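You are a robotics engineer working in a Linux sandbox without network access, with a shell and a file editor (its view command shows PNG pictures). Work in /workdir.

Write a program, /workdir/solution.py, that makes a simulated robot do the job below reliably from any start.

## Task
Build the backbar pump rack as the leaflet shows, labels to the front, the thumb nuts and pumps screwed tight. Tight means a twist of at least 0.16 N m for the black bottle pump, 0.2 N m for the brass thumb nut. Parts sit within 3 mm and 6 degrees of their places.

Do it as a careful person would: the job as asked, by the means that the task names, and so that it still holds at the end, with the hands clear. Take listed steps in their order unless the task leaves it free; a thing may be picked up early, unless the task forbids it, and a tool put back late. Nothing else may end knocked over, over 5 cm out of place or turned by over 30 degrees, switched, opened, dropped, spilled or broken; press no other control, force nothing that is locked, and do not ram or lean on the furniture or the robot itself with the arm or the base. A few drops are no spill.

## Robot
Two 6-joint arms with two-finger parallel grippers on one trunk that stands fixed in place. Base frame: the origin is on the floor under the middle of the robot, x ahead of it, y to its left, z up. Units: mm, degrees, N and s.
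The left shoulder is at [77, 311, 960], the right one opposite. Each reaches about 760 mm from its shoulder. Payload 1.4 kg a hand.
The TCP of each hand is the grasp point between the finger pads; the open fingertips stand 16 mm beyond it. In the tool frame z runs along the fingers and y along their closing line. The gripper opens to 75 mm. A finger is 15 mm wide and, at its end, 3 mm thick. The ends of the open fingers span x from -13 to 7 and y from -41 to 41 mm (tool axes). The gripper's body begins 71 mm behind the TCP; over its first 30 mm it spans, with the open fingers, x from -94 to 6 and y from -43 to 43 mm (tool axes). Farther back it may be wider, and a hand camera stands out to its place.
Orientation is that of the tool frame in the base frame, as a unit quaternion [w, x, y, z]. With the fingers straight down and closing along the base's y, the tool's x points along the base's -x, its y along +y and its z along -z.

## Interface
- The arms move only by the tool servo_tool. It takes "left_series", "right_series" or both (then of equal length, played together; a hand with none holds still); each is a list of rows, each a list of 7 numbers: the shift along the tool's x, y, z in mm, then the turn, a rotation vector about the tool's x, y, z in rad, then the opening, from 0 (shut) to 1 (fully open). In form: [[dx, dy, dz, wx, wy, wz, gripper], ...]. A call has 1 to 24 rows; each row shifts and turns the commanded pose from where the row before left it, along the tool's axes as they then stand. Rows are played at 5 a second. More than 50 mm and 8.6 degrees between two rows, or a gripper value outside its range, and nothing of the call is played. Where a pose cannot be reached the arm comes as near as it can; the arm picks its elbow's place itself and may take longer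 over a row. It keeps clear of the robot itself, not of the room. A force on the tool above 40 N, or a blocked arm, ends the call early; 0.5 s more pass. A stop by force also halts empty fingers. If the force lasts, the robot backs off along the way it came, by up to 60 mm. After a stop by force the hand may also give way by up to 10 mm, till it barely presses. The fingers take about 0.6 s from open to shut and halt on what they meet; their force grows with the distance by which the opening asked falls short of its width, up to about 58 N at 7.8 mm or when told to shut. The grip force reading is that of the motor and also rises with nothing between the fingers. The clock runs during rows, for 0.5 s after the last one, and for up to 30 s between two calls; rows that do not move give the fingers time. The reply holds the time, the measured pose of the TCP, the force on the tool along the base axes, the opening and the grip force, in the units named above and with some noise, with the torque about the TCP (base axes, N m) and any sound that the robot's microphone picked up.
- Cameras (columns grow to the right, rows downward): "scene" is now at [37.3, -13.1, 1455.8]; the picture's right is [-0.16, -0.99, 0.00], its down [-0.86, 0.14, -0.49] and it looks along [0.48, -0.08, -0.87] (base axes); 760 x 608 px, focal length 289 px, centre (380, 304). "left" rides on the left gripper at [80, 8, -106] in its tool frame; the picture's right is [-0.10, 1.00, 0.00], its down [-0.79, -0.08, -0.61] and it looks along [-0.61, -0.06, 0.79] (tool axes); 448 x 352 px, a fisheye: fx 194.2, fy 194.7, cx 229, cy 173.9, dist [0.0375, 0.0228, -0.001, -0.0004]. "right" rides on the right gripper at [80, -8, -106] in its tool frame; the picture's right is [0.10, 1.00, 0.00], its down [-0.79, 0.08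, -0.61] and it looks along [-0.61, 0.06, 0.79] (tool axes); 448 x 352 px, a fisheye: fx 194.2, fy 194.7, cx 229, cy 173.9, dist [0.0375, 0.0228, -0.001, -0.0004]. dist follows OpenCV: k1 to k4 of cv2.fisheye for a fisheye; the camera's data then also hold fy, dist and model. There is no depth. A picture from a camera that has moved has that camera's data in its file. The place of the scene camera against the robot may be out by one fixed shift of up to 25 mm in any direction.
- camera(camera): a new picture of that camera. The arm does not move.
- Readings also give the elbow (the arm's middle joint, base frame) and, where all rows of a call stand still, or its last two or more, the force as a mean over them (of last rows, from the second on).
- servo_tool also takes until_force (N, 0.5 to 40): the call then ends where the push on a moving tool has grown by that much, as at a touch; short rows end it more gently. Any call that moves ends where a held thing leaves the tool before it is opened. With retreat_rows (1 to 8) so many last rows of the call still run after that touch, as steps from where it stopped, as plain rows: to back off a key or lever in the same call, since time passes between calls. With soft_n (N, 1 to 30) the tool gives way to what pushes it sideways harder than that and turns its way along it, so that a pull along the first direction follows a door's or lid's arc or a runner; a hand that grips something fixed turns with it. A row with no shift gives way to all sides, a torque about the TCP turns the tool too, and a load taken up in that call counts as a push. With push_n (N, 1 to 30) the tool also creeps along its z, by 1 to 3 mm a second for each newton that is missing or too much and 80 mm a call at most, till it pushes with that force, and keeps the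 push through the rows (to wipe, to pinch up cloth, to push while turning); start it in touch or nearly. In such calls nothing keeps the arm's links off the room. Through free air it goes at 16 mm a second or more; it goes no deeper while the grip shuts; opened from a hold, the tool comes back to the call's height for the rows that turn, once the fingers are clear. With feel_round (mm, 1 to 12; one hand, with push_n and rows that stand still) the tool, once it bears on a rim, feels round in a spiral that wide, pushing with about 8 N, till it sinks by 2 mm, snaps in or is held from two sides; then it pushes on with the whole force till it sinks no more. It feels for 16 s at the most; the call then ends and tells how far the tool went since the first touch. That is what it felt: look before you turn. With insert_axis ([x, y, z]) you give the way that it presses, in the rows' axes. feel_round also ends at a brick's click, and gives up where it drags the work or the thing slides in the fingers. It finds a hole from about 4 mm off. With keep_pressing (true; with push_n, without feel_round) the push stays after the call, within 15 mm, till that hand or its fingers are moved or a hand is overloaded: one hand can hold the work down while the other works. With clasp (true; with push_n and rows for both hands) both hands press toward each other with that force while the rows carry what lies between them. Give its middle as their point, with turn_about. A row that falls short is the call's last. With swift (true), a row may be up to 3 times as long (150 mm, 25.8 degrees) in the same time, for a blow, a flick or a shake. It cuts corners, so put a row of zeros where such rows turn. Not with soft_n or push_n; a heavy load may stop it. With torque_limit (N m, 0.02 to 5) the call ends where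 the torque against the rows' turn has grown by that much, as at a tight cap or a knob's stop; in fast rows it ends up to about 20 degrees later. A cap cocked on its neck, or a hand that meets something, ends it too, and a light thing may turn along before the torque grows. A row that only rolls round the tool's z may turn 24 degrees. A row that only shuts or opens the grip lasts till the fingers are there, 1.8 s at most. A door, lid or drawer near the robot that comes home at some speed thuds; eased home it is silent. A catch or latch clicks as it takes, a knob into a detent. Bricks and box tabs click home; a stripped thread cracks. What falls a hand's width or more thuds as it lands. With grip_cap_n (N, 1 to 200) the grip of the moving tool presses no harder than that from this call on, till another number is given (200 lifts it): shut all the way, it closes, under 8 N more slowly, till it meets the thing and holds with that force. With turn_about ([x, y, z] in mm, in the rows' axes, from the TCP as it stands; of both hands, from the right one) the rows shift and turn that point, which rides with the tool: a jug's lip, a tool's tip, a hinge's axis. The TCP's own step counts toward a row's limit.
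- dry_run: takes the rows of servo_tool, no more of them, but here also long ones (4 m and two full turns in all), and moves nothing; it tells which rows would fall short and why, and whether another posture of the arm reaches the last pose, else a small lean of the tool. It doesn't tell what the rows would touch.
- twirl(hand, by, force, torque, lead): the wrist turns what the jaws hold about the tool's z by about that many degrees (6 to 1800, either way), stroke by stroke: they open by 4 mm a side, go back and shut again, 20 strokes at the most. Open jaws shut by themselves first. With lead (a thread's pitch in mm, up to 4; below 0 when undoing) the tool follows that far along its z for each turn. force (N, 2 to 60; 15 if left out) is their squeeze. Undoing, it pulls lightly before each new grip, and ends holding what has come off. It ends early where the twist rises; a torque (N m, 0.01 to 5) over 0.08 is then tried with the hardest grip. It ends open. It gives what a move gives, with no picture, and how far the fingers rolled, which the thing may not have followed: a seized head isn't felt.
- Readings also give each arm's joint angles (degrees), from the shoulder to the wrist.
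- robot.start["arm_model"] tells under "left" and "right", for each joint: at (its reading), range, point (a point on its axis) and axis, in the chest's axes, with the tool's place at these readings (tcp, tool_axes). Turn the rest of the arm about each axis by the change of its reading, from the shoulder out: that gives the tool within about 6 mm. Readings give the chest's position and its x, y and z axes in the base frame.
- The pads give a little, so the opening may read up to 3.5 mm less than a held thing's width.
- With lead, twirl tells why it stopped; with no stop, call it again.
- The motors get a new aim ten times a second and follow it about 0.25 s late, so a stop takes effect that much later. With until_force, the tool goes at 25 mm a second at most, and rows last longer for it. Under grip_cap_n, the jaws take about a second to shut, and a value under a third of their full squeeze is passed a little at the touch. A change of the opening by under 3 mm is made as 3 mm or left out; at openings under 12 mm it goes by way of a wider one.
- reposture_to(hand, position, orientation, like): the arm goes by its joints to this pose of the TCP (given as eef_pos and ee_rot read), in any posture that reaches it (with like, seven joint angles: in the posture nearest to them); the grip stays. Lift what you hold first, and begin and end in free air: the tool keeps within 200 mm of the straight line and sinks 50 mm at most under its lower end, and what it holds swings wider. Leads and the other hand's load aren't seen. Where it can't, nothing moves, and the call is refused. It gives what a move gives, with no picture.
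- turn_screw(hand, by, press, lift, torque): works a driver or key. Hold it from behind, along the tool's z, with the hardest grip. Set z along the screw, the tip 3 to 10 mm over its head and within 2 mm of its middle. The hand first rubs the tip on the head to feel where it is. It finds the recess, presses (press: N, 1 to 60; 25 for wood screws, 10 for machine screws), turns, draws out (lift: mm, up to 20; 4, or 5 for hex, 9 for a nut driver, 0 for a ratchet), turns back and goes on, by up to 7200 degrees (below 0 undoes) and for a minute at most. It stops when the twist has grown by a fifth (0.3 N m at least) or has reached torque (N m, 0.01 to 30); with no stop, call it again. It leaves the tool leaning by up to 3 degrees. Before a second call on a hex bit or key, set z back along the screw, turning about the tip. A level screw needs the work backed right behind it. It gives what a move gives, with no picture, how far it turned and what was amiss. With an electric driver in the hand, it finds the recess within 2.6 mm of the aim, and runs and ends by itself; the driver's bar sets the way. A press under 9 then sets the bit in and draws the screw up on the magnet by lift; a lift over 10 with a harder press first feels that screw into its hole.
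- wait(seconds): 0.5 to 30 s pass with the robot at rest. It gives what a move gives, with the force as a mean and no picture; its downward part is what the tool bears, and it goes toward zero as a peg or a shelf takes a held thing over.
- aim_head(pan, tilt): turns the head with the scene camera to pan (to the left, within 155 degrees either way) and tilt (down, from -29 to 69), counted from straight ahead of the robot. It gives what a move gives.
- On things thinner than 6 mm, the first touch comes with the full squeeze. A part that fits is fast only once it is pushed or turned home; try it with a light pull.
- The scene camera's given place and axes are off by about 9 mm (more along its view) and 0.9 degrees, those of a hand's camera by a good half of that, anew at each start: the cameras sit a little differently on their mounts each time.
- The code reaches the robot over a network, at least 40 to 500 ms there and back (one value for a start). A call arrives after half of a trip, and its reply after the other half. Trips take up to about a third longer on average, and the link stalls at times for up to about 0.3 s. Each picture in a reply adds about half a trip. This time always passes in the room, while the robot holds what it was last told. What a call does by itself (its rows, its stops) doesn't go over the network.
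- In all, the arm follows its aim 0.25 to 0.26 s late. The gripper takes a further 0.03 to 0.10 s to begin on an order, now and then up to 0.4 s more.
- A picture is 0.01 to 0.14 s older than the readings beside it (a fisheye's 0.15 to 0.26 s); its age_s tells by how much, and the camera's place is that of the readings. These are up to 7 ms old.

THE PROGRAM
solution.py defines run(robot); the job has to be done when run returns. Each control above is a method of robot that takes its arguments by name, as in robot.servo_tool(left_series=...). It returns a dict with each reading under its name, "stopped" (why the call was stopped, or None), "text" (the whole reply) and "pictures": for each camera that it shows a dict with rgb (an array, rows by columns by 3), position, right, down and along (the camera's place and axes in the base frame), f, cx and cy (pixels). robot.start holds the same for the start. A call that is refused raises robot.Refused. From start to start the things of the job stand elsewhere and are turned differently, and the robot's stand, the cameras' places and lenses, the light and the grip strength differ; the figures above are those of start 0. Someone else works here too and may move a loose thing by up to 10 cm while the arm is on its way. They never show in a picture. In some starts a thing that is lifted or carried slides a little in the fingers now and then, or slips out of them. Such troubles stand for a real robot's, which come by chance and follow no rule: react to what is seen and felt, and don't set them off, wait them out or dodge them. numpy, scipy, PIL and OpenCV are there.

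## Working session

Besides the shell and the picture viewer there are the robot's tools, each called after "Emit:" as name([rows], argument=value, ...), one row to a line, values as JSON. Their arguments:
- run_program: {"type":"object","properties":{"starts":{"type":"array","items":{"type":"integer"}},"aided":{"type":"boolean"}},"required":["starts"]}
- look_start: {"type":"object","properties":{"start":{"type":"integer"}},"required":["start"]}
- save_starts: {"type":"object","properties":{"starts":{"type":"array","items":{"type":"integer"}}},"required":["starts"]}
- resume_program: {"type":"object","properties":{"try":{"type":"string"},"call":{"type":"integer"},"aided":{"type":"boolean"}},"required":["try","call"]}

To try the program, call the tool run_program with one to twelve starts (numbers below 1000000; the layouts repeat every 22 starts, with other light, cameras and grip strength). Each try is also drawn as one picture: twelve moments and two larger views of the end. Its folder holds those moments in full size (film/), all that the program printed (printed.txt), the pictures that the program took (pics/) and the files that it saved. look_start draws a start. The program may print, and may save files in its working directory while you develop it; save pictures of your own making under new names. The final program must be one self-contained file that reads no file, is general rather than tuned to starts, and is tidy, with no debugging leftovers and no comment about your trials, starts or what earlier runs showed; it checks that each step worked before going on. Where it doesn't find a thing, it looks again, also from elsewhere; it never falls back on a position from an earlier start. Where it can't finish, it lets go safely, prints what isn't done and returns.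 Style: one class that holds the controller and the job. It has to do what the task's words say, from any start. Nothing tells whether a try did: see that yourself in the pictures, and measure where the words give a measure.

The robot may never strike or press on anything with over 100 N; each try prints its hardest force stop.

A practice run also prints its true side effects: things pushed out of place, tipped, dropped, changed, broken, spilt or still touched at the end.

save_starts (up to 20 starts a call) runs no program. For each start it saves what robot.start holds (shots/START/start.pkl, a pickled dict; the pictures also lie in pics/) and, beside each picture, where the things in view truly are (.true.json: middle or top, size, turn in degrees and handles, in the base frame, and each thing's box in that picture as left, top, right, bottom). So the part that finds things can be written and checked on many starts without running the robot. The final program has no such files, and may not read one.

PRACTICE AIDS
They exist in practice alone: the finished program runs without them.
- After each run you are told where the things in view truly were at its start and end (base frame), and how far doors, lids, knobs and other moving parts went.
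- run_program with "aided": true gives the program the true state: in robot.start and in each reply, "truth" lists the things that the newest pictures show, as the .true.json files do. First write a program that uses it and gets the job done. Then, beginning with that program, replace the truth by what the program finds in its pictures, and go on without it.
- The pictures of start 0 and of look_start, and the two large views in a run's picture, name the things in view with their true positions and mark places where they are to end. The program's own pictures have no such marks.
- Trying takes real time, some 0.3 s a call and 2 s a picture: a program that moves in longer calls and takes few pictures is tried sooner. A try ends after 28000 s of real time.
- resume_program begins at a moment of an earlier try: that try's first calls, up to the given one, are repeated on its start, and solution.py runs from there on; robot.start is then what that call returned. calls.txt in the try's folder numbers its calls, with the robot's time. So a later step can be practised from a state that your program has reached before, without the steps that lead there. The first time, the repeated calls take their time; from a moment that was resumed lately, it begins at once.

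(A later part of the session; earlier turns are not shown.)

Emit:
run_program(starts=[0,1,2,4,7,9,10,12,13,16,18,21], aided=true)

```text
start 0: the program ran to its end; ended at 1296 s after 710 calls; force stops 0; side effects: rack nut is still touched; picture: runs/034_start0/film.png
truly, at the start (base frame, mm): purple backbar bottle middle [518.0, 163.0, 801.0], turned 148.0 degrees; purple name tag middle [405.0, 32.0, 763.0], turned -95.0 degrees; orange backbar bottle middle [572.0, 326.0, 801.0], turned -89.0 degrees; orange name tag middle [399.0, -40.0, 763.0], turned -95.0 degrees; green backbar bottle middle [749.0, 290.0, 801.0], turned 25.0 degrees; green name tag middle [411.0, 104.0, 763.0], turned -95.0 degrees; white keeper plate middle [549.0, -238.0, 756.0], turned -1.0 degrees; black drip pan middle [632.0, -324.0, 748.0], turned 3.0 degrees; steel drip grate middle [608.0, -409.0, 752.0], turned -10.0 degrees; black bottle pump middle [479.0, 248.0, 816.0], turned -90.0 degrees; black bottle pump middle [554.0, 248.0, 816.0], turned -90.0 degrees; black bottle pump middle [629.0, 248.0, 816.0], turned -90.0 degrees; brass thumb nut middle [400.0, -163.0, 746.0], turned -78.0 degrees; brass thumb nut middle [444.0, -368.0, 746.0], turned -118.0 degrees; wooden tag holder middle [405.0, 32.0, 748.0], turned -95.0 degrees; small yellow t-shirt middle [538.0, 558.0, 770.0], its own corners (two of the hem, then the upper outer ends) [[522.0, 593.0, 748.0], [520.0, 566.0, 741.0], [452.0, 501.0, 741.0], [638.0, 587.0, 741.0]], the middle of its top edge [563.0, 516.0, 741.0], 21% lying open
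truly, at the end (base frame, mm): purple backbar bottle middle [617.0, 38.0, 809.0], turned 89.0 degrees; purple name tag middle [405.0, 32.0, 763.0], turned -95.0 degrees; orange backbar bottle middle [616.0, -35.0, 809.0], turned -90.0 degrees; orange name tag middle [399.0, -40.0, 763.0], turned -95.0 degrees; green backbar bottle middle [617.0, -106.0, 809.0], turned -91.0 degrees; green name tag middle [411.0, 104.0, 763.0], turned -95.0 degrees; white keeper plate middle [617.0, -35.0, 850.0], turned 90.0 degrees; black drip pan middle [632.0, -324.0, 748.0], turned 3.0 degrees; steel drip grate middle [608.0, -409.0, 752.0], turned -10.0 degrees; black bottle pump middle [479.0, 248.0, 816.0], turned -90.0 degrees; black bottle pump middle [554.0, 248.0, 816.0], turned -90.0 degrees; black bottle pump middle [629.0, 248.0, 816.0], turned -90.0 degrees; brass thumb nut middle [616.0, 89.0, 859.0], turned -79.0 degrees; brass thumb nut middle [598.0, -160.0, 877.0], turned -58.0 degrees; wooden plate rest middle [549.0, -238.0, 747.0], turned -91.0 degrees; steel pump rack middle [574.0, -34.0, 801.0], turned -90.0 degrees

start 1: the program ran to its end; ended at 1730 s after 815 calls; force stops 0; side effects: rack pump is still touched; picture: runs/034_start1/film.png
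truly, at the start (base frame, mm): purple backbar bottle middle [544.0, 145.0, 801.0], turned -5.0 degrees; purple name tag middle [352.0, 23.0, 763.0], turned -97.0 degrees; orange backbar bottle middle [641.0, 284.0, 801.0], turned -100.0 degrees; orange name tag middle [343.0, -48.0, 763.0], turned -97.0 degrees; green backbar bottle middle [446.0, 326.0, 801.0], turned -152.0 degrees; green name tag middle [360.0, 95.0, 763.0], turned -97.0 degrees; white keeper plate middle [421.0, -215.0, 756.0], turned -2.0 degrees; black drip pan middle [566.0, -313.0, 748.0], turned 2.0 degrees; steel drip grate middle [507.0, -420.0, 752.0], turned -7.0 degrees; black bottle pump middle [379.0, 248.0, 816.0], turned -90.0 degrees; black bottle pump middle [454.0, 248.0, 816.0], turned -90.0 degrees; black bottle pump middle [529.0, 248.0, 816.0], turned -90.0 degrees; brass thumb nut middle [301.0, -325.0, 746.0], turned -99.0 degrees; brass thumb nut middle [356.0, -314.0, 746.0], turned -72.0 degrees; wooden plate rest middle [421.0, -215.0, 747.0], turned -92.0 degrees; small yellow t-shirt middle [438.0, 558.0, 770.0], its own corners (two of the hem, then the upper outer ends) [[422.0, 593.0, 748.0], [420.0, 566.0, 741.0], [352.0, 501.0, 741.0], [538.0, 587.0, 741.0]], the middle of its top edge [463.0, 516.0, 741.0], 21% lying open
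truly, at the end (base frame, mm): purple backbar bottle middle [546.0, 38.0, 810.0], turned -98.0 degrees; purple name tag middle [352.0, 23.0, 763.0], turned -97.0 degrees; orange backbar bottle middle [534.0, -33.0, 809.0], turned -99.0 degrees; orange name tag middle [343.0, -48.0, 763.0], turned -97.0 degrees; green backbar bottle middle [522.0, -105.0, 809.0], turned 81.0 degrees; green name tag middle [360.0, 95.0, 763.0], turned -97.0 degrees; white keeper plate middle [534.0, -32.0, 850.0], turned 81.0 degrees; black drip pan middle [566.0, -313.0, 748.0], turned 2.0 degrees; steel drip grate middle [507.0, -420.0, 752.0], turned -7.0 degrees; black bottle pump middle [549.0, 43.0, 839.0], turned 154.0 degrees; black bottle pump middle [531.0, -27.0, 830.0], turned -158.0 degrees; black bottle pump middle [527.0, -108.0, 832.0], turned 56.0 degrees; brass thumb nut middle [514.0, -154.0, 859.0], turned -137.0 degrees; brass thumb nut middle [553.0, 88.0, 859.0], turned -84.0 degrees; steel pump rack middle [491.0, -26.0, 801.0], turned -99.0 degrees; leaflet middle [717.0, 2.0, 873.0], turned -88.0 degrees

start 2: the program ran to its end; ended at 2545 s after 1204 calls; force stops 0; side effects: rack drip pan is still touched; picture: runs/034_start2/film.png
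truly, at the start (base frame, mm): purple backbar bottle middle [727.0, 324.0, 801.0], turned -167.0 degrees; purple name tag middle [386.0, 82.0, 763.0], turned -85.0 degrees; orange backbar bottle middle [469.0, 212.0, 801.0], turned 139.0 degrees; orange name tag middle [393.0, 10.0, 763.0], turned -85.0 degrees; green backbar bottle middle [586.0, 205.0, 801.0], turned 84.0 degrees; green name tag middle [380.0, 154.0, 763.0], turned -85.0 degrees; white keeper plate middle [503.0, -169.0, 756.0], turned -1.0 degrees; black drip pan middle [533.0, -271.0, 748.0], turned -165.0 degrees; steel drip grate middle [554.0, -381.0, 752.0], turned 171.0 degrees; black bottle pump middle [429.0, 298.0, 816.0], turned -90.0 degrees; black bottle pump middle [504.0, 298.0, 816.0], turned -90.0 degrees; black bottle pump middle [579.0, 298.0, 816.0], turned -90.0 degrees; brass thumb nut middle [341.0, -253.0, 746.0], turned -73.0 degrees; brass thumb nut middle [356.0, -375.0, 746.0], turned -72.0 degrees; wooden tag holder middle [386.0, 82.0, 748.0], turned -85.0 degrees; wooden plate rest middle [503.0, -169.0, 747.0], turned -91.0 degrees
truly, at the end (base frame, mm): purple backbar bottle middle [518.0, 120.0, 809.0], turned -120.0 degrees; purple name tag middle [328.0, 97.0, 763.0], turned -115.0 degrees; orange backbar bottle middle [482.0, 58.0, 809.0], turned 60.0 degrees; orange name tag middle [297.0, 33.0, 763.0], turned -115.0 degrees; green backbar bottle middle [447.0, -5.0, 809.0], turned 61.0 degrees; green name tag middle [358.0, 163.0, 763.0], turned -115.0 degrees; white keeper plate middle [483.0, 58.0, 850.0], turned 61.0 degrees; black drip pan middle [530.0, -270.0, 801.0], turned -163.0 degrees; steel drip grate middle [554.0, -381.0, 752.0],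 turned 171.0 degrees; black bottle pump middle [444.0, 0.0, 830.0], turned -149.0 degrees; black bottle pump middle [513.0, 123.0, 830.0], turned -119.0 degrees; black bottle pump middle [488.0, 58.0, 832.0], turned 85.0 degrees; brass thumb nut middle [543.0, 165.0, 859.0], turned -8.0 degrees; brass thumb nut middle [422.0, -49.0, 859.0], turned -132.0 degrees; wooden plate rest middle [503.0, -169.0, 747.0], turned -91.0 degrees; steel pump rack middle [445.0, 79.0, 801.0], turned -120.0 degrees

start 4: the program ran to its end; ended at 2357 s after 1187 calls; force stops 0; side effects: tag holder tipped; tag holder on the floor; rinse tag on the floor; rack drip pan is still touched; picture: runs/034_start4/film.png
truly, at the start (base frame, mm): purple backbar bottle middle [459.0, 258.0, 801.0], turned 33.0 degrees; purple name tag middle [389.0, 25.0, 763.0], turned -78.0 degrees; orange backbar bottle middle [459.0, 436.0, 801.0], turned -47.0 degrees; orange name tag middle [404.0, -46.0, 763.0], turned -78.0 degrees; green backbar bottle middle [375.0, 207.0, 801.0], turned -12.0 degrees; green name tag middle [375.0, 95.0, 763.0], turned -78.0 degrees; white keeper plate middle [498.0, -133.0, 756.0], turned 0.0 degrees; black drip pan middle [527.0, -207.0, 748.0], turned 1.0 degrees; steel drip grate middle [545.0, -304.0, 752.0], turned -163.0 degrees; black bottle pump middle [429.0, 348.0, 816.0], turned -90.0 degrees; black bottle pump middle [504.0, 348.0, 816.0], turned -90.0 degrees; black bottle pump middle [579.0, 348.0, 816.0], turned -90.0 degrees; brass thumb nut middle [350.0, -249.0, 746.0], turned -39.0 degrees; brass thumb nut middle [372.0, -312.0, 746.0], turned -111.0 degrees; wooden tag holder middle [389.0, 25.0, 748.0],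 turned -78.0 degrees; wooden plate rest middle [498.0, -133.0, 747.0], turned -90.0 degrees
truly, at the end (base frame, mm): purple backbar bottle middle [545.0, 165.0, 809.0], turned 45.0 degrees; orange backbar bottle middle [495.0, 114.0, 809.0], turned -135.0 degrees; green backbar bottle middle [444.0, 63.0, 809.0], turned -135.0 degrees; white keeper plate middle [495.0, 114.0, 850.0], turned -135.0 degrees; black drip pan middle [522.0, -208.0, 790.0], turned -2.0 degrees; steel drip grate middle [545.0, -304.0, 752.0], turned -163.0 degrees; black bottle pump middle [439.0, 60.0, 831.0], turned -58.0 degrees; black bottle pump middle [501.0, 112.0, 832.0], turned 74.0 degrees; black bottle pump middle [541.0, 169.0, 830.0], turned -136.0 degrees; brass thumb nut middle [581.0, 201.0, 859.0], turned 1.0 degrees; brass thumb nut middle [408.0, 26.0, 859.0], turned -109.0 degrees; wooden plate rest middle [498.0, -133.0, 747.0], turned -90.0 degrees; leaflet middle [766.0, -17.0, 873.0], turned -86.0 degrees; steel pump rack middle [464.0, 144.0, 801.0], turned -135.0 degrees; small yellow t-shirt middle [488.0, 658.0, 770.0], its own corners (two of the hem, then the upper outer ends) [[472.0, 693.0, 748.0], [470.0, 666.0, 741.0], [402.0, 601.0, 741.0], [588.0, 687.0, 741.0]], the middle of its top edge [513.0, 616.0, 741.0], 21% lying open

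start 7: the program ran to its end; ended at 2701 s after 1365 calls; force stops 0; side effects: rack pump is still touched; picture: runs/034_start7/film.png
truly, at the start (base frame, mm): purple backbar bottle middle [512.0, 245.0, 801.0], turned -6.0 degrees; purple name tag middle [433.0, 49.0, 763.0], turned -103.0 degrees; orange backbar bottle middle [740.0, 381.0, 801.0], turned -129.0 degrees; orange name tag middle [417.0, -21.0, 763.0], turned -103.0 degrees; green backbar bottle middle [411.0, 222.0, 801.0], turned -129.0 degrees; green name tag middle [449.0, 119.0, 763.0], turned -103.0 degrees; white keeper plate middle [531.0, -126.0, 756.0], turned -5.0 degrees; black drip pan middle [575.0, -200.0, 748.0], turned 2.0 degrees; steel drip grate middle [591.0, -307.0, 752.0], turned 20.0 degrees; black bottle pump middle [479.0, 348.0, 816.0], turned -90.0 degrees; black bottle pump middle [554.0, 348.0, 816.0], turned -90.0 degrees; black bottle pump middle [629.0, 348.0, 816.0], turned -90.0 degrees; brass thumb nut middle [436.0, -187.0, 746.0], turned -97.0 degrees; brass thumb nut middle [429.0, -301.0, 746.0], turned -80.0 degrees; small yellow t-shirt middle [538.0, 658.0, 770.0], its own corners (two of the hem, then the upper outer ends) [[522.0, 693.0, 748.0], [520.0, 666.0, 741.0], [452.0, 601.0, 741.0], [638.0, 687.0, 741.0]], the middle of its top edge [563.0, 616.0, 741.0], 21% lying open
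truly, at the end (base frame, mm): purple backbar bottle middle [618.0, 134.0, 809.0], turned -89.0 degrees; purple name tag middle [433.0, 49.0, 763.0], turned -103.0 degrees; orange backbar bottle middle [619.0, 63.0, 811.0], turned -90.0 degrees; orange name tag middle [417.0, -21.0, 763.0], turned -103.0 degrees; green backbar bottle middle [620.0, -9.0, 809.0], turned -89.0 degrees; green name tag middle [449.0, 119.0, 763.0], turned -103.0 degrees; white keeper plate middle [619.0, 62.0, 850.0], turned -89.0 degrees; black drip pan middle [575.0, -200.0, 748.0], turned 2.0 degrees; steel drip grate middle [591.0, -307.0, 752.0], turned 20.0 degrees; black bottle pump middle [614.0, -9.0, 830.0], turned -90.0 degrees; black bottle pump middle [618.0, 69.0, 835.0], turned -170.0 degrees; black bottle pump middle [629.0, 348.0, 816.0], turned -90.0 degrees; brass thumb nut middle [617.0, 186.0, 859.0], turned -74.0 degrees; brass thumb nut middle [620.0, -60.0, 859.0], turned -144.0 degrees; steel pump rack middle [576.0, 62.0, 801.0], turned -89.0 degrees; leaflet middle [806.0, 77.0, 873.0], turned -89.0 degrees

start 9: the program ran to its end; ended at 1548 s after 858 calls; force stops 0; side effects: rack nut is still touched; picture: runs/034_start9/film.png
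truly, at the start (base frame, mm): purple backbar bottle middle [534.0, 273.0, 801.0], turned -83.0 degrees; purple name tag middle [357.0, -47.0, 763.0], turned -93.0 degrees; orange backbar bottle middle [432.0, 279.0, 801.0], turned -171.0 degrees; orange name tag middle [354.0, -119.0, 763.0], turned -93.0 degrees; green backbar bottle middle [493.0, 108.0, 801.0], turned 176.0 degrees; green name tag middle [361.0, 25.0, 763.0], turned -93.0 degrees; white keeper plate middle [509.0, -273.0, 756.0], turned -5.0 degrees; black drip pan middle [522.0, -373.0, 748.0], turned -3.0 degrees; steel drip grate middle [512.0, -469.0, 752.0], turned 163.0 degrees; black bottle pump middle [429.0, 198.0, 816.0], turned -90.0 degrees; black bottle pump middle [504.0, 198.0, 816.0], turned -90.0 degrees; black bottle pump middle [579.0, 198.0, 816.0], turned -90.0 degrees; brass thumb nut middle [368.0, -335.0, 746.0], turned -83.0 degrees; brass thumb nut middle [384.0, -389.0, 746.0], turned 107.0 degrees; wooden tag holder middle [357.0, -47.0, 748.0], turned -93.0 degrees; small yellow t-shirt middle [488.0, 508.0, 770.0], its own corners (two of the hem, then the upper outer ends) [[472.0, 543.0, 748.0], [470.0, 516.0, 741.0], [402.0, 451.0, 741.0], [588.0, 537.0, 741.0]], the middle of its top edge [513.0, 466.0, 741.0], 21% lying open
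truly, at the end (base frame, mm): purple backbar bottle middle [543.0, -72.0, 809.0], turned -82.0 degrees; purple name tag middle [357.0, -47.0, 763.0], turned -93.0 degrees; orange backbar bottle middle [553.0, -144.0, 809.0], turned -82.0 degrees; orange name tag middle [354.0, -119.0, 763.0], turned -93.0 degrees; green backbar bottle middle [564.0, -216.0, 809.0], turned 98.0 degrees; green name tag middle [361.0, 25.0, 763.0], turned -93.0 degrees; white keeper plate middle [553.0, -143.0, 850.0], turned 98.0 degrees; black drip pan middle [526.0, -485.0, 748.0], turned 10.0 degrees; steel drip grate middle [515.0, -532.0, 752.0], turned -170.0 degrees; black bottle pump middle [429.0, 198.0, 816.0], turned -90.0 degrees; black bottle pump middle [504.0, 198.0, 816.0], turned -90.0 degrees; black bottle pump middle [579.0, 198.0, 816.0], turned -90.0 degrees; brass thumb nut middle [368.0, -335.0, 746.0], turned -83.0 degrees; brass thumb nut middle [536.0, -22.0, 865.0], turned 91.0 degrees; steel pump rack middle [511.0, -150.0, 801.0], turned -82.0 degrees; wooden tag holder middle [357.0, -47.0, 748.0], turned -93.0 degrees

start 10: the program ran to its end; ended at 2530 s after 1233 calls; force stops 0; side effects: rack pump is still touched; rack pump is still touched; picture: runs/034_start10/film.png
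truly, at the start (base frame, mm): purple backbar bottle middle [748.0, 210.0, 801.0], turned 41.0 degrees; purple name tag middle [369.0, 33.0, 763.0], turned -101.0 degrees; orange backbar bottle middle [353.0, 212.0, 801.0], turned -78.0 degrees; orange name tag middle [355.0, -38.0, 763.0], turned -101.0 degrees; green backbar bottle middle [519.0, 124.0, 801.0], turned -158.0 degrees; green name tag middle [382.0, 103.0, 763.0], turned -101.0 degrees; white keeper plate middle [470.0, -276.0, 756.0], turned 7.0 degrees; black drip pan middle [425.0, -484.0, 748.0], turned 179.0 degrees; steel drip grate middle [527.0, -393.0, 752.0], turned 177.0 degrees; black bottle pump middle [429.0, 198.0, 816.0], turned -90.0 degrees; black bottle pump middle [504.0, 198.0, 816.0], turned -90.0 degrees; black bottle pump middle [579.0, 198.0, 816.0], turned -90.0 degrees; brass thumb nut middle [349.0, -364.0, 746.0], turned -81.0 degrees; brass thumb nut middle [360.0, -422.0, 746.0], turned -78.0 degrees; small yellow t-shirt middle [488.0, 508.0, 770.0], its own corners (two of the hem, then the upper outer ends) [[472.0, 543.0, 748.0], [470.0, 516.0, 741.0], [402.0, 451.0, 741.0], [588.0, 537.0, 741.0]], the middle of its top edge [513.0, 466.0, 741.0], 21% lying open; wooden plate rest middle [470.0, -276.0, 747.0], turned -83.0 degrees
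truly, at the end (base frame, mm): purple backbar bottle middle [565.0, -14.0, 809.0], turned 89.0 degrees; purple name tag middle [369.0, 33.0, 763.0], turned -101.0 degrees; orange backbar bottle middle [565.0, -86.0, 810.0], turned -91.0 degrees; orange name tag middle [355.0, -38.0, 763.0], turned -101.0 degrees; green backbar bottle middle [566.0, -159.0, 810.0], turned 88.0 degrees; green name tag middle [382.0, 103.0, 763.0], turned -101.0 degrees; white keeper plate middle [566.0, -87.0, 850.0], turned 89.0 degrees; black drip pan middle [425.0, -484.0, 748.0], turned 179.0 degrees; steel drip grate middle [527.0, -393.0, 752.0], turned 177.0 degrees; black bottle pump middle [569.0, -154.0, 831.0], turned 157.0 degrees; black bottle pump middle [565.0, -80.0, 833.0], turned -178.0 degrees; black bottle pump middle [579.0, 198.0, 816.0], turned -90.0 degrees; brass thumb nut middle [564.0, -209.0, 859.0], turned -59.0 degrees; brass thumb nut middle [566.0, 37.0, 859.0], turned 4.0 degrees; steel pump rack middle [522.0, -85.0, 801.0], turned -91.0 degrees; wooden plate rest middle [470.0, -276.0, 747.0], turned -83.0 degrees

start 12: the program ran to its end; ended at 2001 s after 1022 calls; force stops 1, the hardest at 40 N; side effects: rack pump is still touched; picture: runs/034_start12/film.png
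truly, at the start (base frame, mm): purple backbar bottle middle [662.0, 368.0, 801.0], turned 113.0 degrees; purple name tag middle [346.0, 48.0, 763.0], turned -89.0 degrees; orange backbar bottle middle [304.0, 422.0, 801.0], turned 61.0 degrees; orange name tag middle [347.0, -24.0, 763.0], turned -89.0 degrees; green backbar bottle middle [347.0, 213.0, 801.0], turned 163.0 degrees; green name tag middle [345.0, 120.0, 763.0], turned -89.0 degrees; white keeper plate middle [467.0, -127.0, 756.0], turned -7.0 degrees; black drip pan middle [509.0, -344.0, 748.0], turned -6.0 degrees; steel drip grate middle [507.0, -252.0, 752.0], turned -6.0 degrees; black bottle pump middle [379.0, 348.0, 816.0], turned -90.0 degrees; black bottle pump middle [454.0, 348.0, 816.0], turned -90.0 degrees; black bottle pump middle [529.0, 348.0, 816.0], turned -90.0 degrees; brass thumb nut middle [292.0, -115.0, 746.0], turned 21.0 degrees; brass thumb nut middle [344.0, -269.0, 746.0], turned -55.0 degrees; small yellow t-shirt middle [438.0, 658.0, 770.0], its own corners (two of the hem, then the upper outer ends) [[422.0, 693.0, 748.0], [420.0, 666.0, 741.0], [352.0, 601.0, 741.0], [538.0, 687.0, 741.0]], the middle of its top edge [463.0, 616.0, 741.0], 21% lying open; wooden plate rest middle [467.0, -127.0, 747.0], turned -97.0 degrees
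truly, at the end (base frame, mm): purple backbar bottle middle [526.0, 192.0, 810.0], turned 58.0 degrees; purple name tag middle [296.0, 59.0, 763.0], turned -92.0 degrees; orange backbar bottle middle [488.0, 131.0, 809.0], turned -122.0 degrees; orange name tag middle [294.0, -12.0, 763.0], turned -92.0 degrees; green backbar bottle middle [448.0, 70.0, 810.0], turned 58.0 degrees; green name tag middle [298.0, 131.0, 763.0], turned -92.0 degrees; white keeper plate middle [487.0, 130.0, 860.0], turned 58.0 degrees; black drip pan middle [509.0, -344.0, 748.0], turned -6.0 degrees; steel drip grate middle [507.0, -252.0, 752.0], turned -6.0 degrees; black bottle pump middle [370.0, 350.0, 942.0], turned -102.0 degrees; black bottle pump middle [445.0, 75.0, 831.0], turned -151.0 degrees; black bottle pump middle [529.0, 348.0, 816.0], turned -90.0 degrees; brass thumb nut middle [422.0, 27.0, 860.0], turned 17.0 degrees; steel pump rack middle [451.0, 154.0, 801.0], turned -122.0 degrees; small yellow t-shirt middle [438.0, 658.0, 770.0], its own corners (two of the hem, then the upper outer ends) [[422.0, 693.0, 748.0], [420.0, 666.0, 741.0], [352.0, 601.0, 741.0], [538.0, 687.0, 741.0]], the middle of its top edge [463.0, 616.0, 741.0], 21% lying open; wooden tag holder middle [299.0, 60.0, 748.0], turned -92.0 degrees

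start 13: the program ran to its end; ended at 1972 s after 1068 calls; force stops 0; side effects: rack pump is still touched; picture: runs/034_start13/film.png
truly, at the start (base frame, mm): purple backbar bottle middle [581.0, 200.0, 801.0], turned -176.0 degrees; purple name tag middle [378.0, 48.0, 763.0], turned -81.0 degrees; orange backbar bottle middle [753.0, 249.0, 801.0], turned -90.0 degrees; orange name tag middle [389.0, -23.0, 763.0], turned -81.0 degrees; green backbar bottle middle [356.0, 267.0, 801.0], turned 14.0 degrees; green name tag middle [366.0, 119.0, 763.0], turned -81.0 degrees; white keeper plate middle [511.0, -185.0, 756.0], turned 2.0 degrees; black drip pan middle [549.0, -311.0, 748.0], turned -170.0 degrees; steel drip grate middle [559.0, -389.0, 752.0], turned -180.0 degrees; black bottle pump middle [429.0, 298.0, 816.0], turned -90.0 degrees; black bottle pump middle [504.0, 298.0, 816.0], turned -90.0 degrees; black bottle pump middle [579.0, 298.0, 816.0], turned -90.0 degrees; brass thumb nut middle [345.0, -233.0, 746.0], turned 2.0 degrees; brass thumb nut middle [399.0, -274.0, 746.0], turned -88.0 degrees; wooden tag holder middle [378.0, 48.0, 748.0], turned -81.0 degrees; steel pump rack middle [524.0, 15.0, 801.0], turned -90.0 degrees
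truly, at the end (base frame, mm): purple backbar bottle middle [566.0, 85.0, 809.0], turned 89.0 degrees; purple name tag middle [378.0, 48.0, 763.0], turned -81.0 degrees; orange backbar bottle middle [565.0, 14.0, 809.0], turned -90.0 degrees; orange name tag middle [389.0, -23.0, 763.0], turned -81.0 degrees; green backbar bottle middle [563.0, -58.0, 809.0], turned -90.0 degrees; green name tag middle [366.0, 119.0, 763.0], turned -81.0 degrees; white keeper plate middle [565.0, 13.0, 850.0], turned 89.0 degrees; black drip pan middle [549.0, -311.0, 748.0], turned -170.0 degrees; steel drip grate middle [559.0, -389.0, 752.0], turned -180.0 degrees; black bottle pump middle [557.0, -58.0, 831.0], turned -87.0 degrees; black bottle pump middle [551.0, 12.0, 954.0], turned -90.0 degrees; black bottle pump middle [579.0, 298.0, 816.0], turned -90.0 degrees; brass thumb nut middle [566.0, 137.0, 859.0], turned 98.0 degrees; brass thumb nut middle [563.0, -109.0, 859.0], turned -35.0 degrees; steel pump rack middle [521.0, 14.0, 801.0], turned -91.0 degrees; leaflet middle [769.0, -35.0, 873.0], turned -90.0 degrees

start 16: the program ran to its end; ended at 1871 s after 1044 calls; force stops 0; side effects: rack nut is still touched; picture: runs/034_start16/film.png
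truly, at the start (base frame, mm): purple backbar bottle middle [514.0, 430.0, 801.0], turned 11.0 degrees; purple name tag middle [343.0, 79.0, 763.0], turned -86.0 degrees; orange backbar bottle middle [604.0, 343.0, 801.0], turned 55.0 degrees; orange name tag middle [349.0, 7.0, 763.0], turned -86.0 degrees; green backbar bottle middle [317.0, 288.0, 801.0], turned -98.0 degrees; green name tag middle [338.0, 151.0, 763.0], turned -86.0 degrees; white keeper plate middle [440.0, -119.0, 756.0], turned -1.0 degrees; black drip pan middle [473.0, -224.0, 748.0], turned 0.0 degrees; steel drip grate middle [518.0, -309.0, 752.0], turned 4.0 degrees; black bottle pump middle [379.0, 348.0, 816.0], turned -90.0 degrees; black bottle pump middle [454.0, 348.0, 816.0], turned -90.0 degrees; black bottle pump middle [529.0, 348.0, 816.0], turned -90.0 degrees; brass thumb nut middle [329.0, -187.0, 746.0], turned -64.0 degrees; brass thumb nut middle [285.0, -184.0, 746.0], turned -87.0 degrees; wooden tag holder middle [343.0, 79.0, 748.0], turned -86.0 degrees; wooden plate rest middle [440.0, -119.0, 747.0], turned -91.0 degrees
truly, at the end (base frame, mm): purple backbar bottle middle [516.0, 138.0, 809.0], turned -89.0 degrees; purple name tag middle [343.0, 79.0, 763.0], turned -86.0 degrees; orange backbar bottle middle [516.0, 67.0, 809.0], turned 90.0 degrees; orange name tag middle [349.0, 7.0, 763.0], turned -86.0 degrees; green backbar bottle middle [517.0, -5.0, 809.0], turned -89.0 degrees; green name tag middle [338.0, 151.0, 763.0], turned -86.0 degrees; white keeper plate middle [516.0, 68.0, 850.0], turned 91.0 degrees; black drip pan middle [473.0, -224.0, 748.0], turned 0.0 degrees; steel drip grate middle [518.0, -309.0, 752.0], turned 4.0 degrees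; black bottle pump middle [379.0, 348.0, 816.0], turned -90.0 degrees; black bottle pump middle [454.0, 348.0, 816.0], turned -90.0 degrees; black bottle pump middle [529.0, 348.0, 816.0], turned -90.0 degrees; brass thumb nut middle [521.0, -47.0, 890.0], turned -77.0 degrees; brass thumb nut middle [514.0, 190.0, 859.0], turned 24.0 degrees; wooden plate rest middle [440.0, -119.0, 747.0], turned -91.0 degrees; steel pump rack middle [473.0, 66.0, 801.0], turned -89.0 degrees

start 18: the program ran to its end; ended at 1162 s after 671 calls; force stops 0; side effects: none; picture: runs/034_start18/film.png
truly, at the start (base frame, mm): purple backbar bottle middle [676.0, -77.0, 801.0], turned -148.0 degrees; purple name tag middle [408.0, -282.0, 763.0], turned -149.0 degrees; orange backbar bottle middle [664.0, -308.0, 801.0], turned -120.0 degrees; orange name tag middle [346.0, -318.0, 763.0], turned -149.0 degrees; green backbar bottle middle [524.0, -146.0, 801.0], turned -10.0 degrees; green name tag middle [470.0, -245.0, 763.0], turned -149.0 degrees; white keeper plate middle [346.0, -510.0, 756.0], turned -44.0 degrees; black drip pan middle [272.0, -609.0, 748.0], turned -19.0 degrees; steel drip grate middle [189.0, -693.0, 752.0], turned 140.0 degrees; black bottle pump middle [620.0, -128.0, 816.0], turned -135.0 degrees; black bottle pump middle [673.0, -181.0, 816.0], turned -135.0 degrees; black bottle pump middle [726.0, -234.0, 816.0], turned -135.0 degrees; brass thumb nut middle [197.0, -498.0, 746.0], turned -149.0 degrees; brass thumb nut middle [143.0, -480.0, 746.0], turned -151.0 degrees; wooden tag holder middle [408.0, -282.0, 748.0], turned -149.0 degrees; wooden plate rest middle [346.0, -510.0, 747.0], turned -134.0 degrees
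truly, at the end (base frame, mm): purple backbar bottle middle [569.0, -374.0, 809.0], turned -135.0 degrees; purple name tag middle [408.0, -282.0, 763.0], turned -149.0 degrees; orange backbar bottle middle [518.0, -426.0, 809.0], turned -134.0 degrees; orange name tag middle [346.0, -318.0, 763.0], turned -149.0 degrees; green backbar bottle middle [467.0, -476.0, 809.0], turned -136.0 degrees; green name tag middle [470.0, -245.0, 763.0], turned -149.0 degrees; white keeper plate middle [518.0, -426.0, 850.0], turned 45.0 degrees; black drip pan middle [272.0, -609.0, 748.0], turned -19.0 degrees; steel drip grate middle [189.0, -693.0, 752.0], turned 140.0 degrees; black bottle pump middle [620.0, -128.0, 816.0], turned -135.0 degrees; black bottle pump middle [673.0, -181.0, 816.0], turned -135.0 degrees; black bottle pump middle [726.0, -234.0, 816.0], turned -135.0 degrees; brass thumb nut middle [197.0, -498.0, 746.0], turned -149.0 degrees; wooden plate rest middle [346.0, -510.0, 747.0], turned -134.0 degrees; wooden tag holder middle [408.0, -282.0, 748.0], turned -149.0 degrees; steel pump rack middle [487.0, -395.0, 801.0], turned -135.0 degrees

start 21: the program ran to its end; ended at 1072 s after 524 calls; force stops 0; side effects: rack nut is still touched; picture: runs/034_start21/film.png
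truly, at the start (base frame, mm): purple backbar bottle middle [595.0, 276.0, 801.0], turned 6.0 degrees; purple name tag middle [412.0, 28.0, 763.0], turned -92.0 degrees; orange backbar bottle middle [516.0, 114.0, 801.0], turned -28.0 degrees; orange name tag middle [409.0, -44.0, 763.0], turned -92.0 degrees; green backbar bottle middle [596.0, 119.0, 801.0], turned 66.0 degrees; green name tag middle [415.0, 100.0, 763.0], turned -92.0 degrees; white keeper plate middle [459.0, -263.0, 756.0], turned 0.0 degrees; black drip pan middle [549.0, -378.0, 748.0], turned -3.0 degrees; steel drip grate middle [503.0, -485.0, 752.0], turned 159.0 degrees; black bottle pump middle [429.0, 198.0, 816.0], turned -90.0 degrees; black bottle pump middle [504.0, 198.0, 816.0], turned -90.0 degrees; black bottle pump middle [579.0, 198.0, 816.0], turned -90.0 degrees; brass thumb nut middle [409.0, -325.0, 746.0], turned 45.0 degrees; brass thumb nut middle [357.0, -434.0, 746.0], turned 60.0 degrees; small yellow t-shirt middle [488.0, 508.0, 770.0], its own corners (two of the hem, then the upper outer ends) [[472.0, 543.0, 748.0], [470.0, 516.0, 741.0], [402.0, 451.0, 741.0], [588.0, 537.0, 741.0]], the middle of its top edge [513.0, 466.0, 741.0], 21% lying open; wooden plate rest middle [459.0, -263.0, 747.0], turned -90.0 degrees
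truly, at the end (base frame, mm): purple backbar bottle middle [565.0, -14.0, 809.0], turned -92.0 degrees; purple name tag middle [412.0, 28.0, 763.0], turned -92.0 degrees; orange backbar bottle middle [563.0, -86.0, 809.0], turned -91.0 degrees; orange name tag middle [409.0, -44.0, 763.0], turned -92.0 degrees; green backbar bottle middle [563.0, -158.0, 809.0], turned 90.0 degrees; green name tag middle [415.0, 100.0, 763.0], turned -92.0 degrees; white keeper plate middle [565.0, -86.0, 850.0], turned 89.0 degrees; black drip pan middle [549.0, -378.0, 748.0], turned -3.0 degrees; black bottle pump middle [429.0, 198.0, 816.0], turned -90.0 degrees; black bottle pump middle [504.0, 198.0, 816.0], turned -90.0 degrees; black bottle pump middle [579.0, 198.0, 816.0], turned -90.0 degrees; brass thumb nut middle [566.0, 37.0, 859.0], turned 90.0 degrees; brass thumb nut middle [568.0, -207.0, 872.0], turned 74.0 degrees; steel pump rack middle [521.0, -86.0, 801.0], turned -91.0 degrees; wooden plate rest middle [459.0, -263.0, 747.0], turned -90.0 degrees; leaflet middle [758.0, -91.0, 873.0], turned -91.0 degrees
```

```bash
cd /workdir && for s in 0 1 2 4 7 9 10 12 13 16 18 21; do echo "##### $s"; grep -E "DONE|TROUBLE|FAILED|CAPPED|Error|^cpu" runs/034_start$s/log.txt | sed -e 's/\[.*\]//' -e 's/<.*//' | cut -c1-110 | awk '/DONE/{printf "%s%s ",$2,$3; next} {print ""; printf "   %s", $0}'; echo; done
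```

```text
##### 0
purplebottle 
   287 463 TROUBLE the orange bottle doesn't go inorangebottle greenbottle keeper 
   573 970 TROUBLE the nut 1 is not on its threadnut1 
   704 1291 TROUBLE something holds the right arm up
   705 1292 TROUBLE the right arm can't reach that far
   706 1293 TROUBLE the right arm can't reach that far
   707 1294 TROUBLE the right arm can't reach that far
   708 1294 TROUBLE the right arm can't reach that far
   709 1295 TROUBLE the right arm can't reach that far
   FAILED the right arm can't reach that far
   FAILED recover the right arm can't reach that far
   cpu 66.46 robot 1296.0 calls 710 rss 237 wall 2530.93
##### 1
purplebottle orangebottle greenbottle keeper nut1 nut2 
   394 896 TROUBLE the fingers missed the pump 3pump1 pump2 
   815 1730 TROUBLE the rack is not where it was
   815 1730 TROUBLE the left arm can't reach that far
   815 1730 TROUBLE the left arm can't reach that far
   815 1730 TROUBLE the left arm can't reach that far
   815 1730 TROUBLE the left arm can't reach that far
   815 1730 TROUBLE the left arm can't reach that far
   FAILED the left arm can't reach that far
   FAILED recover the left arm can't reach that far
   cpu 61.69 robot 1729.5 calls 815 rss 250 wall 3344.24
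##### 2
purplebottle orangebottle greenbottle keeper nut1 nut2 
   507 1129 TROUBLE the rack is not where it was
   564 1245 TROUBLE the pump 3 is not on its threadpump3 pump2 
   848 1826 TROUBLE the rack is not where it was
   850 1829 TROUBLE something holds the left arm up
   896 1927 TROUBLE the rack is not where it was
   942 2021 TROUBLE the rack is not where it was
   988 2114 TROUBLE the rack is not where it was
   1034 2207 TROUBLE the rack is not where it was
   FAILED the rack is not where it was
   1093 2331 TROUBLE the rack is not where it was
   1112 2369 TROUBLE the pan can't be set down
   1182 2507 TROUBLE the pan is not in the fingers as it was
   1187 2521 TROUBLE the pan is not in the fingers as it was
   1193 2528 TROUBLE something holds the right arm up
   1204 2545 TROUBLE the pan can't be set down
   FAILED the pan can't be set down
   cpu 131.31 robot 2544.8 calls 1204 rss 336 wall 4372.64
##### 4
purplebottle orangebottle greenbottle keeper nut1 nut2 pump3 
   614 1275 TROUBLE the pump 1 is not on its thread
   690 1419 TROUBLE the rack is not where it waspump1 
   852 1711 TROUBLE the rack is not where it was
   936 1869 TROUBLE the rack is not where it was
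   973 1931 TROUBLE something holds the right arm up
   1017 2024 TROUBLE the rack is not where it was
   1061 2116 TROUBLE the rack is not where it was
   1105 2208 TROUBLE the rack is not where it was
   FAILED the rack is not where it was
   1164 2329 TROUBLE the pan is not in the fingers as it was
   1171 2343 TROUBLE something holds the right arm up
   1175 2347 TROUBLE the pan is not in the fingers as it was
   1179 2350 TROUBLE the pan is not in the fingers as it was
   1183 2353 TROUBLE the pan is not in the fingers as it was
   1187 2357 TROUBLE the pan is not in the fingers as it was
   FAILED the pan is not in the fingers as it was
   cpu 137.42 robot 2356.7 calls 1187 rss 335 wall 4234.13
##### 7
purplebottle 
   322 512 TROUBLE the orange bottle doesn't go inorangebottle greenbottle keeper nut1 
   601 1074 TROUBLE the nut 2 is not where it was
   790 1499 TROUBLE the nut 2 is not on its thread
   867 1681 TROUBLE the nut 2 is not on its threadnut2 
   1086 2204 TROUBLE the pump 3 is not on its thread
   1103 2236 TROUBLE something holds the left arm up
   1148 2318 TROUBLE the pump 3 is not on its thread
   1194 2402 TROUBLE the pump 3 is not on its threadpump3 
   CAPPED
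   cpu 100.47 robot 2701.2 calls 1365 rss 358 wall 4558.72
##### 9
purplebottle 
   120 216 TROUBLE the orange bottle is not in the fingers as it was
   229 398 TROUBLE the orange bottle doesn't sit in its place
   279 488 TROUBLE the orange bottle is not where it was
   329 577 TROUBLE the orange bottle is not where it was
   372 654 TROUBLE the orange bottle is not where it wasorangebottle greenbottle keeper 
   506 906 TROUBLE the nut 1 is not where it was
   562 1029 TROUBLE the right arm stopped in row 1 (right hand): the held thing left the tool; the commanded pose
   641 1163 TROUBLE the nut 1 is not on its thread
   687 1246 TROUBLE the nut 1 is not on its thread
   733 1329 TROUBLE the nut 1 is not on its thread
   779 1412 TROUBLE the nut 1 is not on its thread
   FAILED the nut 1 is not on its thread
   838 1519 TROUBLE something holds the right arm up
   842 1526 TROUBLE something holds the right arm up
   846 1532 TROUBLE something holds the right arm up
   850 1537 TROUBLE something holds the right arm up
   854 1542 TROUBLE something holds the right arm up
   858 1548 TROUBLE something holds the right arm up
   FAILED something holds the right arm up
   cpu 143.2 robot 1547.5 calls 858 rss 324 wall 2565.13
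##### 10

   306 549 TROUBLE the purple bottle doesn't go inpurplebottle orangebottle greenbottle keeper 
   606 1137 TROUBLE something holds the left arm upnut1 nut2 pump3 
   1022 2097 TROUBLE something holds the right arm up
   1078 2212 TROUBLE something holds the right arm up
   1123 2306 TROUBLE something holds the right arm up
   1173 2406 TROUBLE the pump 2 is not on its thread
   1231 2527 TROUBLE something holds the right arm up
   1232 2528 TROUBLE the right arm can't reach that far
   FAILED the right arm can't reach that far
   FAILED recover the right arm can't reach that far
   cpu 83.8 robot 2529.4 calls 1233 rss 319 wall 4174.92
##### 12
purplebottle orangebottle greenbottle keeper nut1 nut2 
   486 1001 TROUBLE the pump 2 is not on its thread
   568 1180 TROUBLE the rack is not where it was
   616 1271 TROUBLE the rack is not where it was
   666 1369 TROUBLE the pump 2 is not on its thread
   720 1474 TROUBLE the pump 2 is not on its thread
   771 1568 TROUBLE the rack is not where it was
   FAILED the rack is not where it was
   1007 1966 TROUBLE the left arm stopped in row 4 (left hand): the force on the tool passed its limit at 40 N (t
   1010 1974 TROUBLE the pump 3 is not in the fingers as it was
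   1013 1981 TROUBLE the pump 3 is not in the fingers as it was
   1016 1988 TROUBLE the pump 3 is not in the fingers as it was
   1019 1994 TROUBLE the pump 3 is not in the fingers as it was
   1022 2001 TROUBLE the pump 3 is not in the fingers as it was
   FAILED the pump 3 is not in the fingers as it was
   cpu 95.61 robot 2000.8 calls 1022 rss 299 wall 3941.78
##### 13

   237 381 TROUBLE the purple bottle doesn't go inpurplebottle orangebottle greenbottle keeper 
   555 900 TROUBLE the nut 2 is not where it was
   565 919 TROUBLE something holds the left arm upnut1 nut2 
   861 1593 TROUBLE the pump 3 is not on its thread
   929 1718 TROUBLE the pump 3 is not on its thread
   982 1815 TROUBLE the pump 3 is not on its threadpump3 
   1068 1972 TROUBLE something holds the left arm up
   1068 1972 TROUBLE the left arm can't reach that far
   1068 1972 TROUBLE the left arm can't reach that far
   1068 1972 TROUBLE the left arm can't reach that far
   1068 1972 TROUBLE the left arm can't reach that far
   1068 1972 TROUBLE the left arm can't reach that far
   FAILED the left arm can't reach that far
   FAILED recover the left arm can't reach that far
   cpu 75.09 robot 1972.1 calls 1068 rss 291 wall 3515.54
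##### 16
purplebottle orangebottle 
   316 511 TROUBLE the green bottle doesn't go ingreenbottle keeper 
   736 1235 TROUBLE the nut 2 doesn't go in
   767 1290 TROUBLE something holds the left arm up
   903 1614 TROUBLE the nut 1 is not on its threadnut1 
   1038 1865 TROUBLE something holds the right arm up
   1039 1866 TROUBLE the right arm can't reach that far
   1040 1867 TROUBLE the right arm can't reach that far
   1041 1868 TROUBLE the right arm can't reach that far
   1042 1869 TROUBLE the right arm can't reach that far
   1043 1870 TROUBLE the right arm can't reach that far
   FAILED the right arm can't reach that far
   FAILED recover the right arm can't reach that far
   cpu 62.09 robot 1870.5 calls 1044 rss 265 wall 3298.55
##### 18
purplebottle orangebottle greenbottle keeper 
   176 307 TROUBLE the nut 1 is not where it was
   221 385 TROUBLE the nut 1 is not where it was
   266 462 TROUBLE the nut 1 is not where it was
   311 540 TROUBLE the nut 1 is not where it was
   356 617 TROUBLE the nut 1 is not where it was
   401 694 TROUBLE the nut 1 is not where it was
   FAILED the nut 1 is not where it was
   446 772 TROUBLE the nut 1 is not where it was
   491 850 TROUBLE the nut 1 is not where it was
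   536 928 TROUBLE the nut 1 is not where it was
   581 1006 TROUBLE the nut 1 is not where it was
   626 1084 TROUBLE the nut 1 is not where it was
   671 1162 TROUBLE the nut 1 is not where it was
   FAILED the nut 1 is not where it was
   cpu 79.48 robot 1162.3 calls 671 rss 302 wall 1984.6
##### 21
purplebottle 
   113 231 TROUBLE the orange bottle doesn't sit in its placeorangebottle greenbottle keeper nut1 
   518 1066 TROUBLE something holds the right arm up
   519 1067 TROUBLE the right arm can't reach that far
   520 1068 TROUBLE the right arm can't reach that far
   521 1069 TROUBLE the right arm can't reach that far
   522 1070 TROUBLE the right arm can't reach that far
   523 1071 TROUBLE the right arm can't reach that far
   FAILED the right arm can't reach that far
   FAILED recover the right arm can't reach that far
   cpu 46.48 robot 1072.2 calls 524 rss 205 wall 2067.49
```

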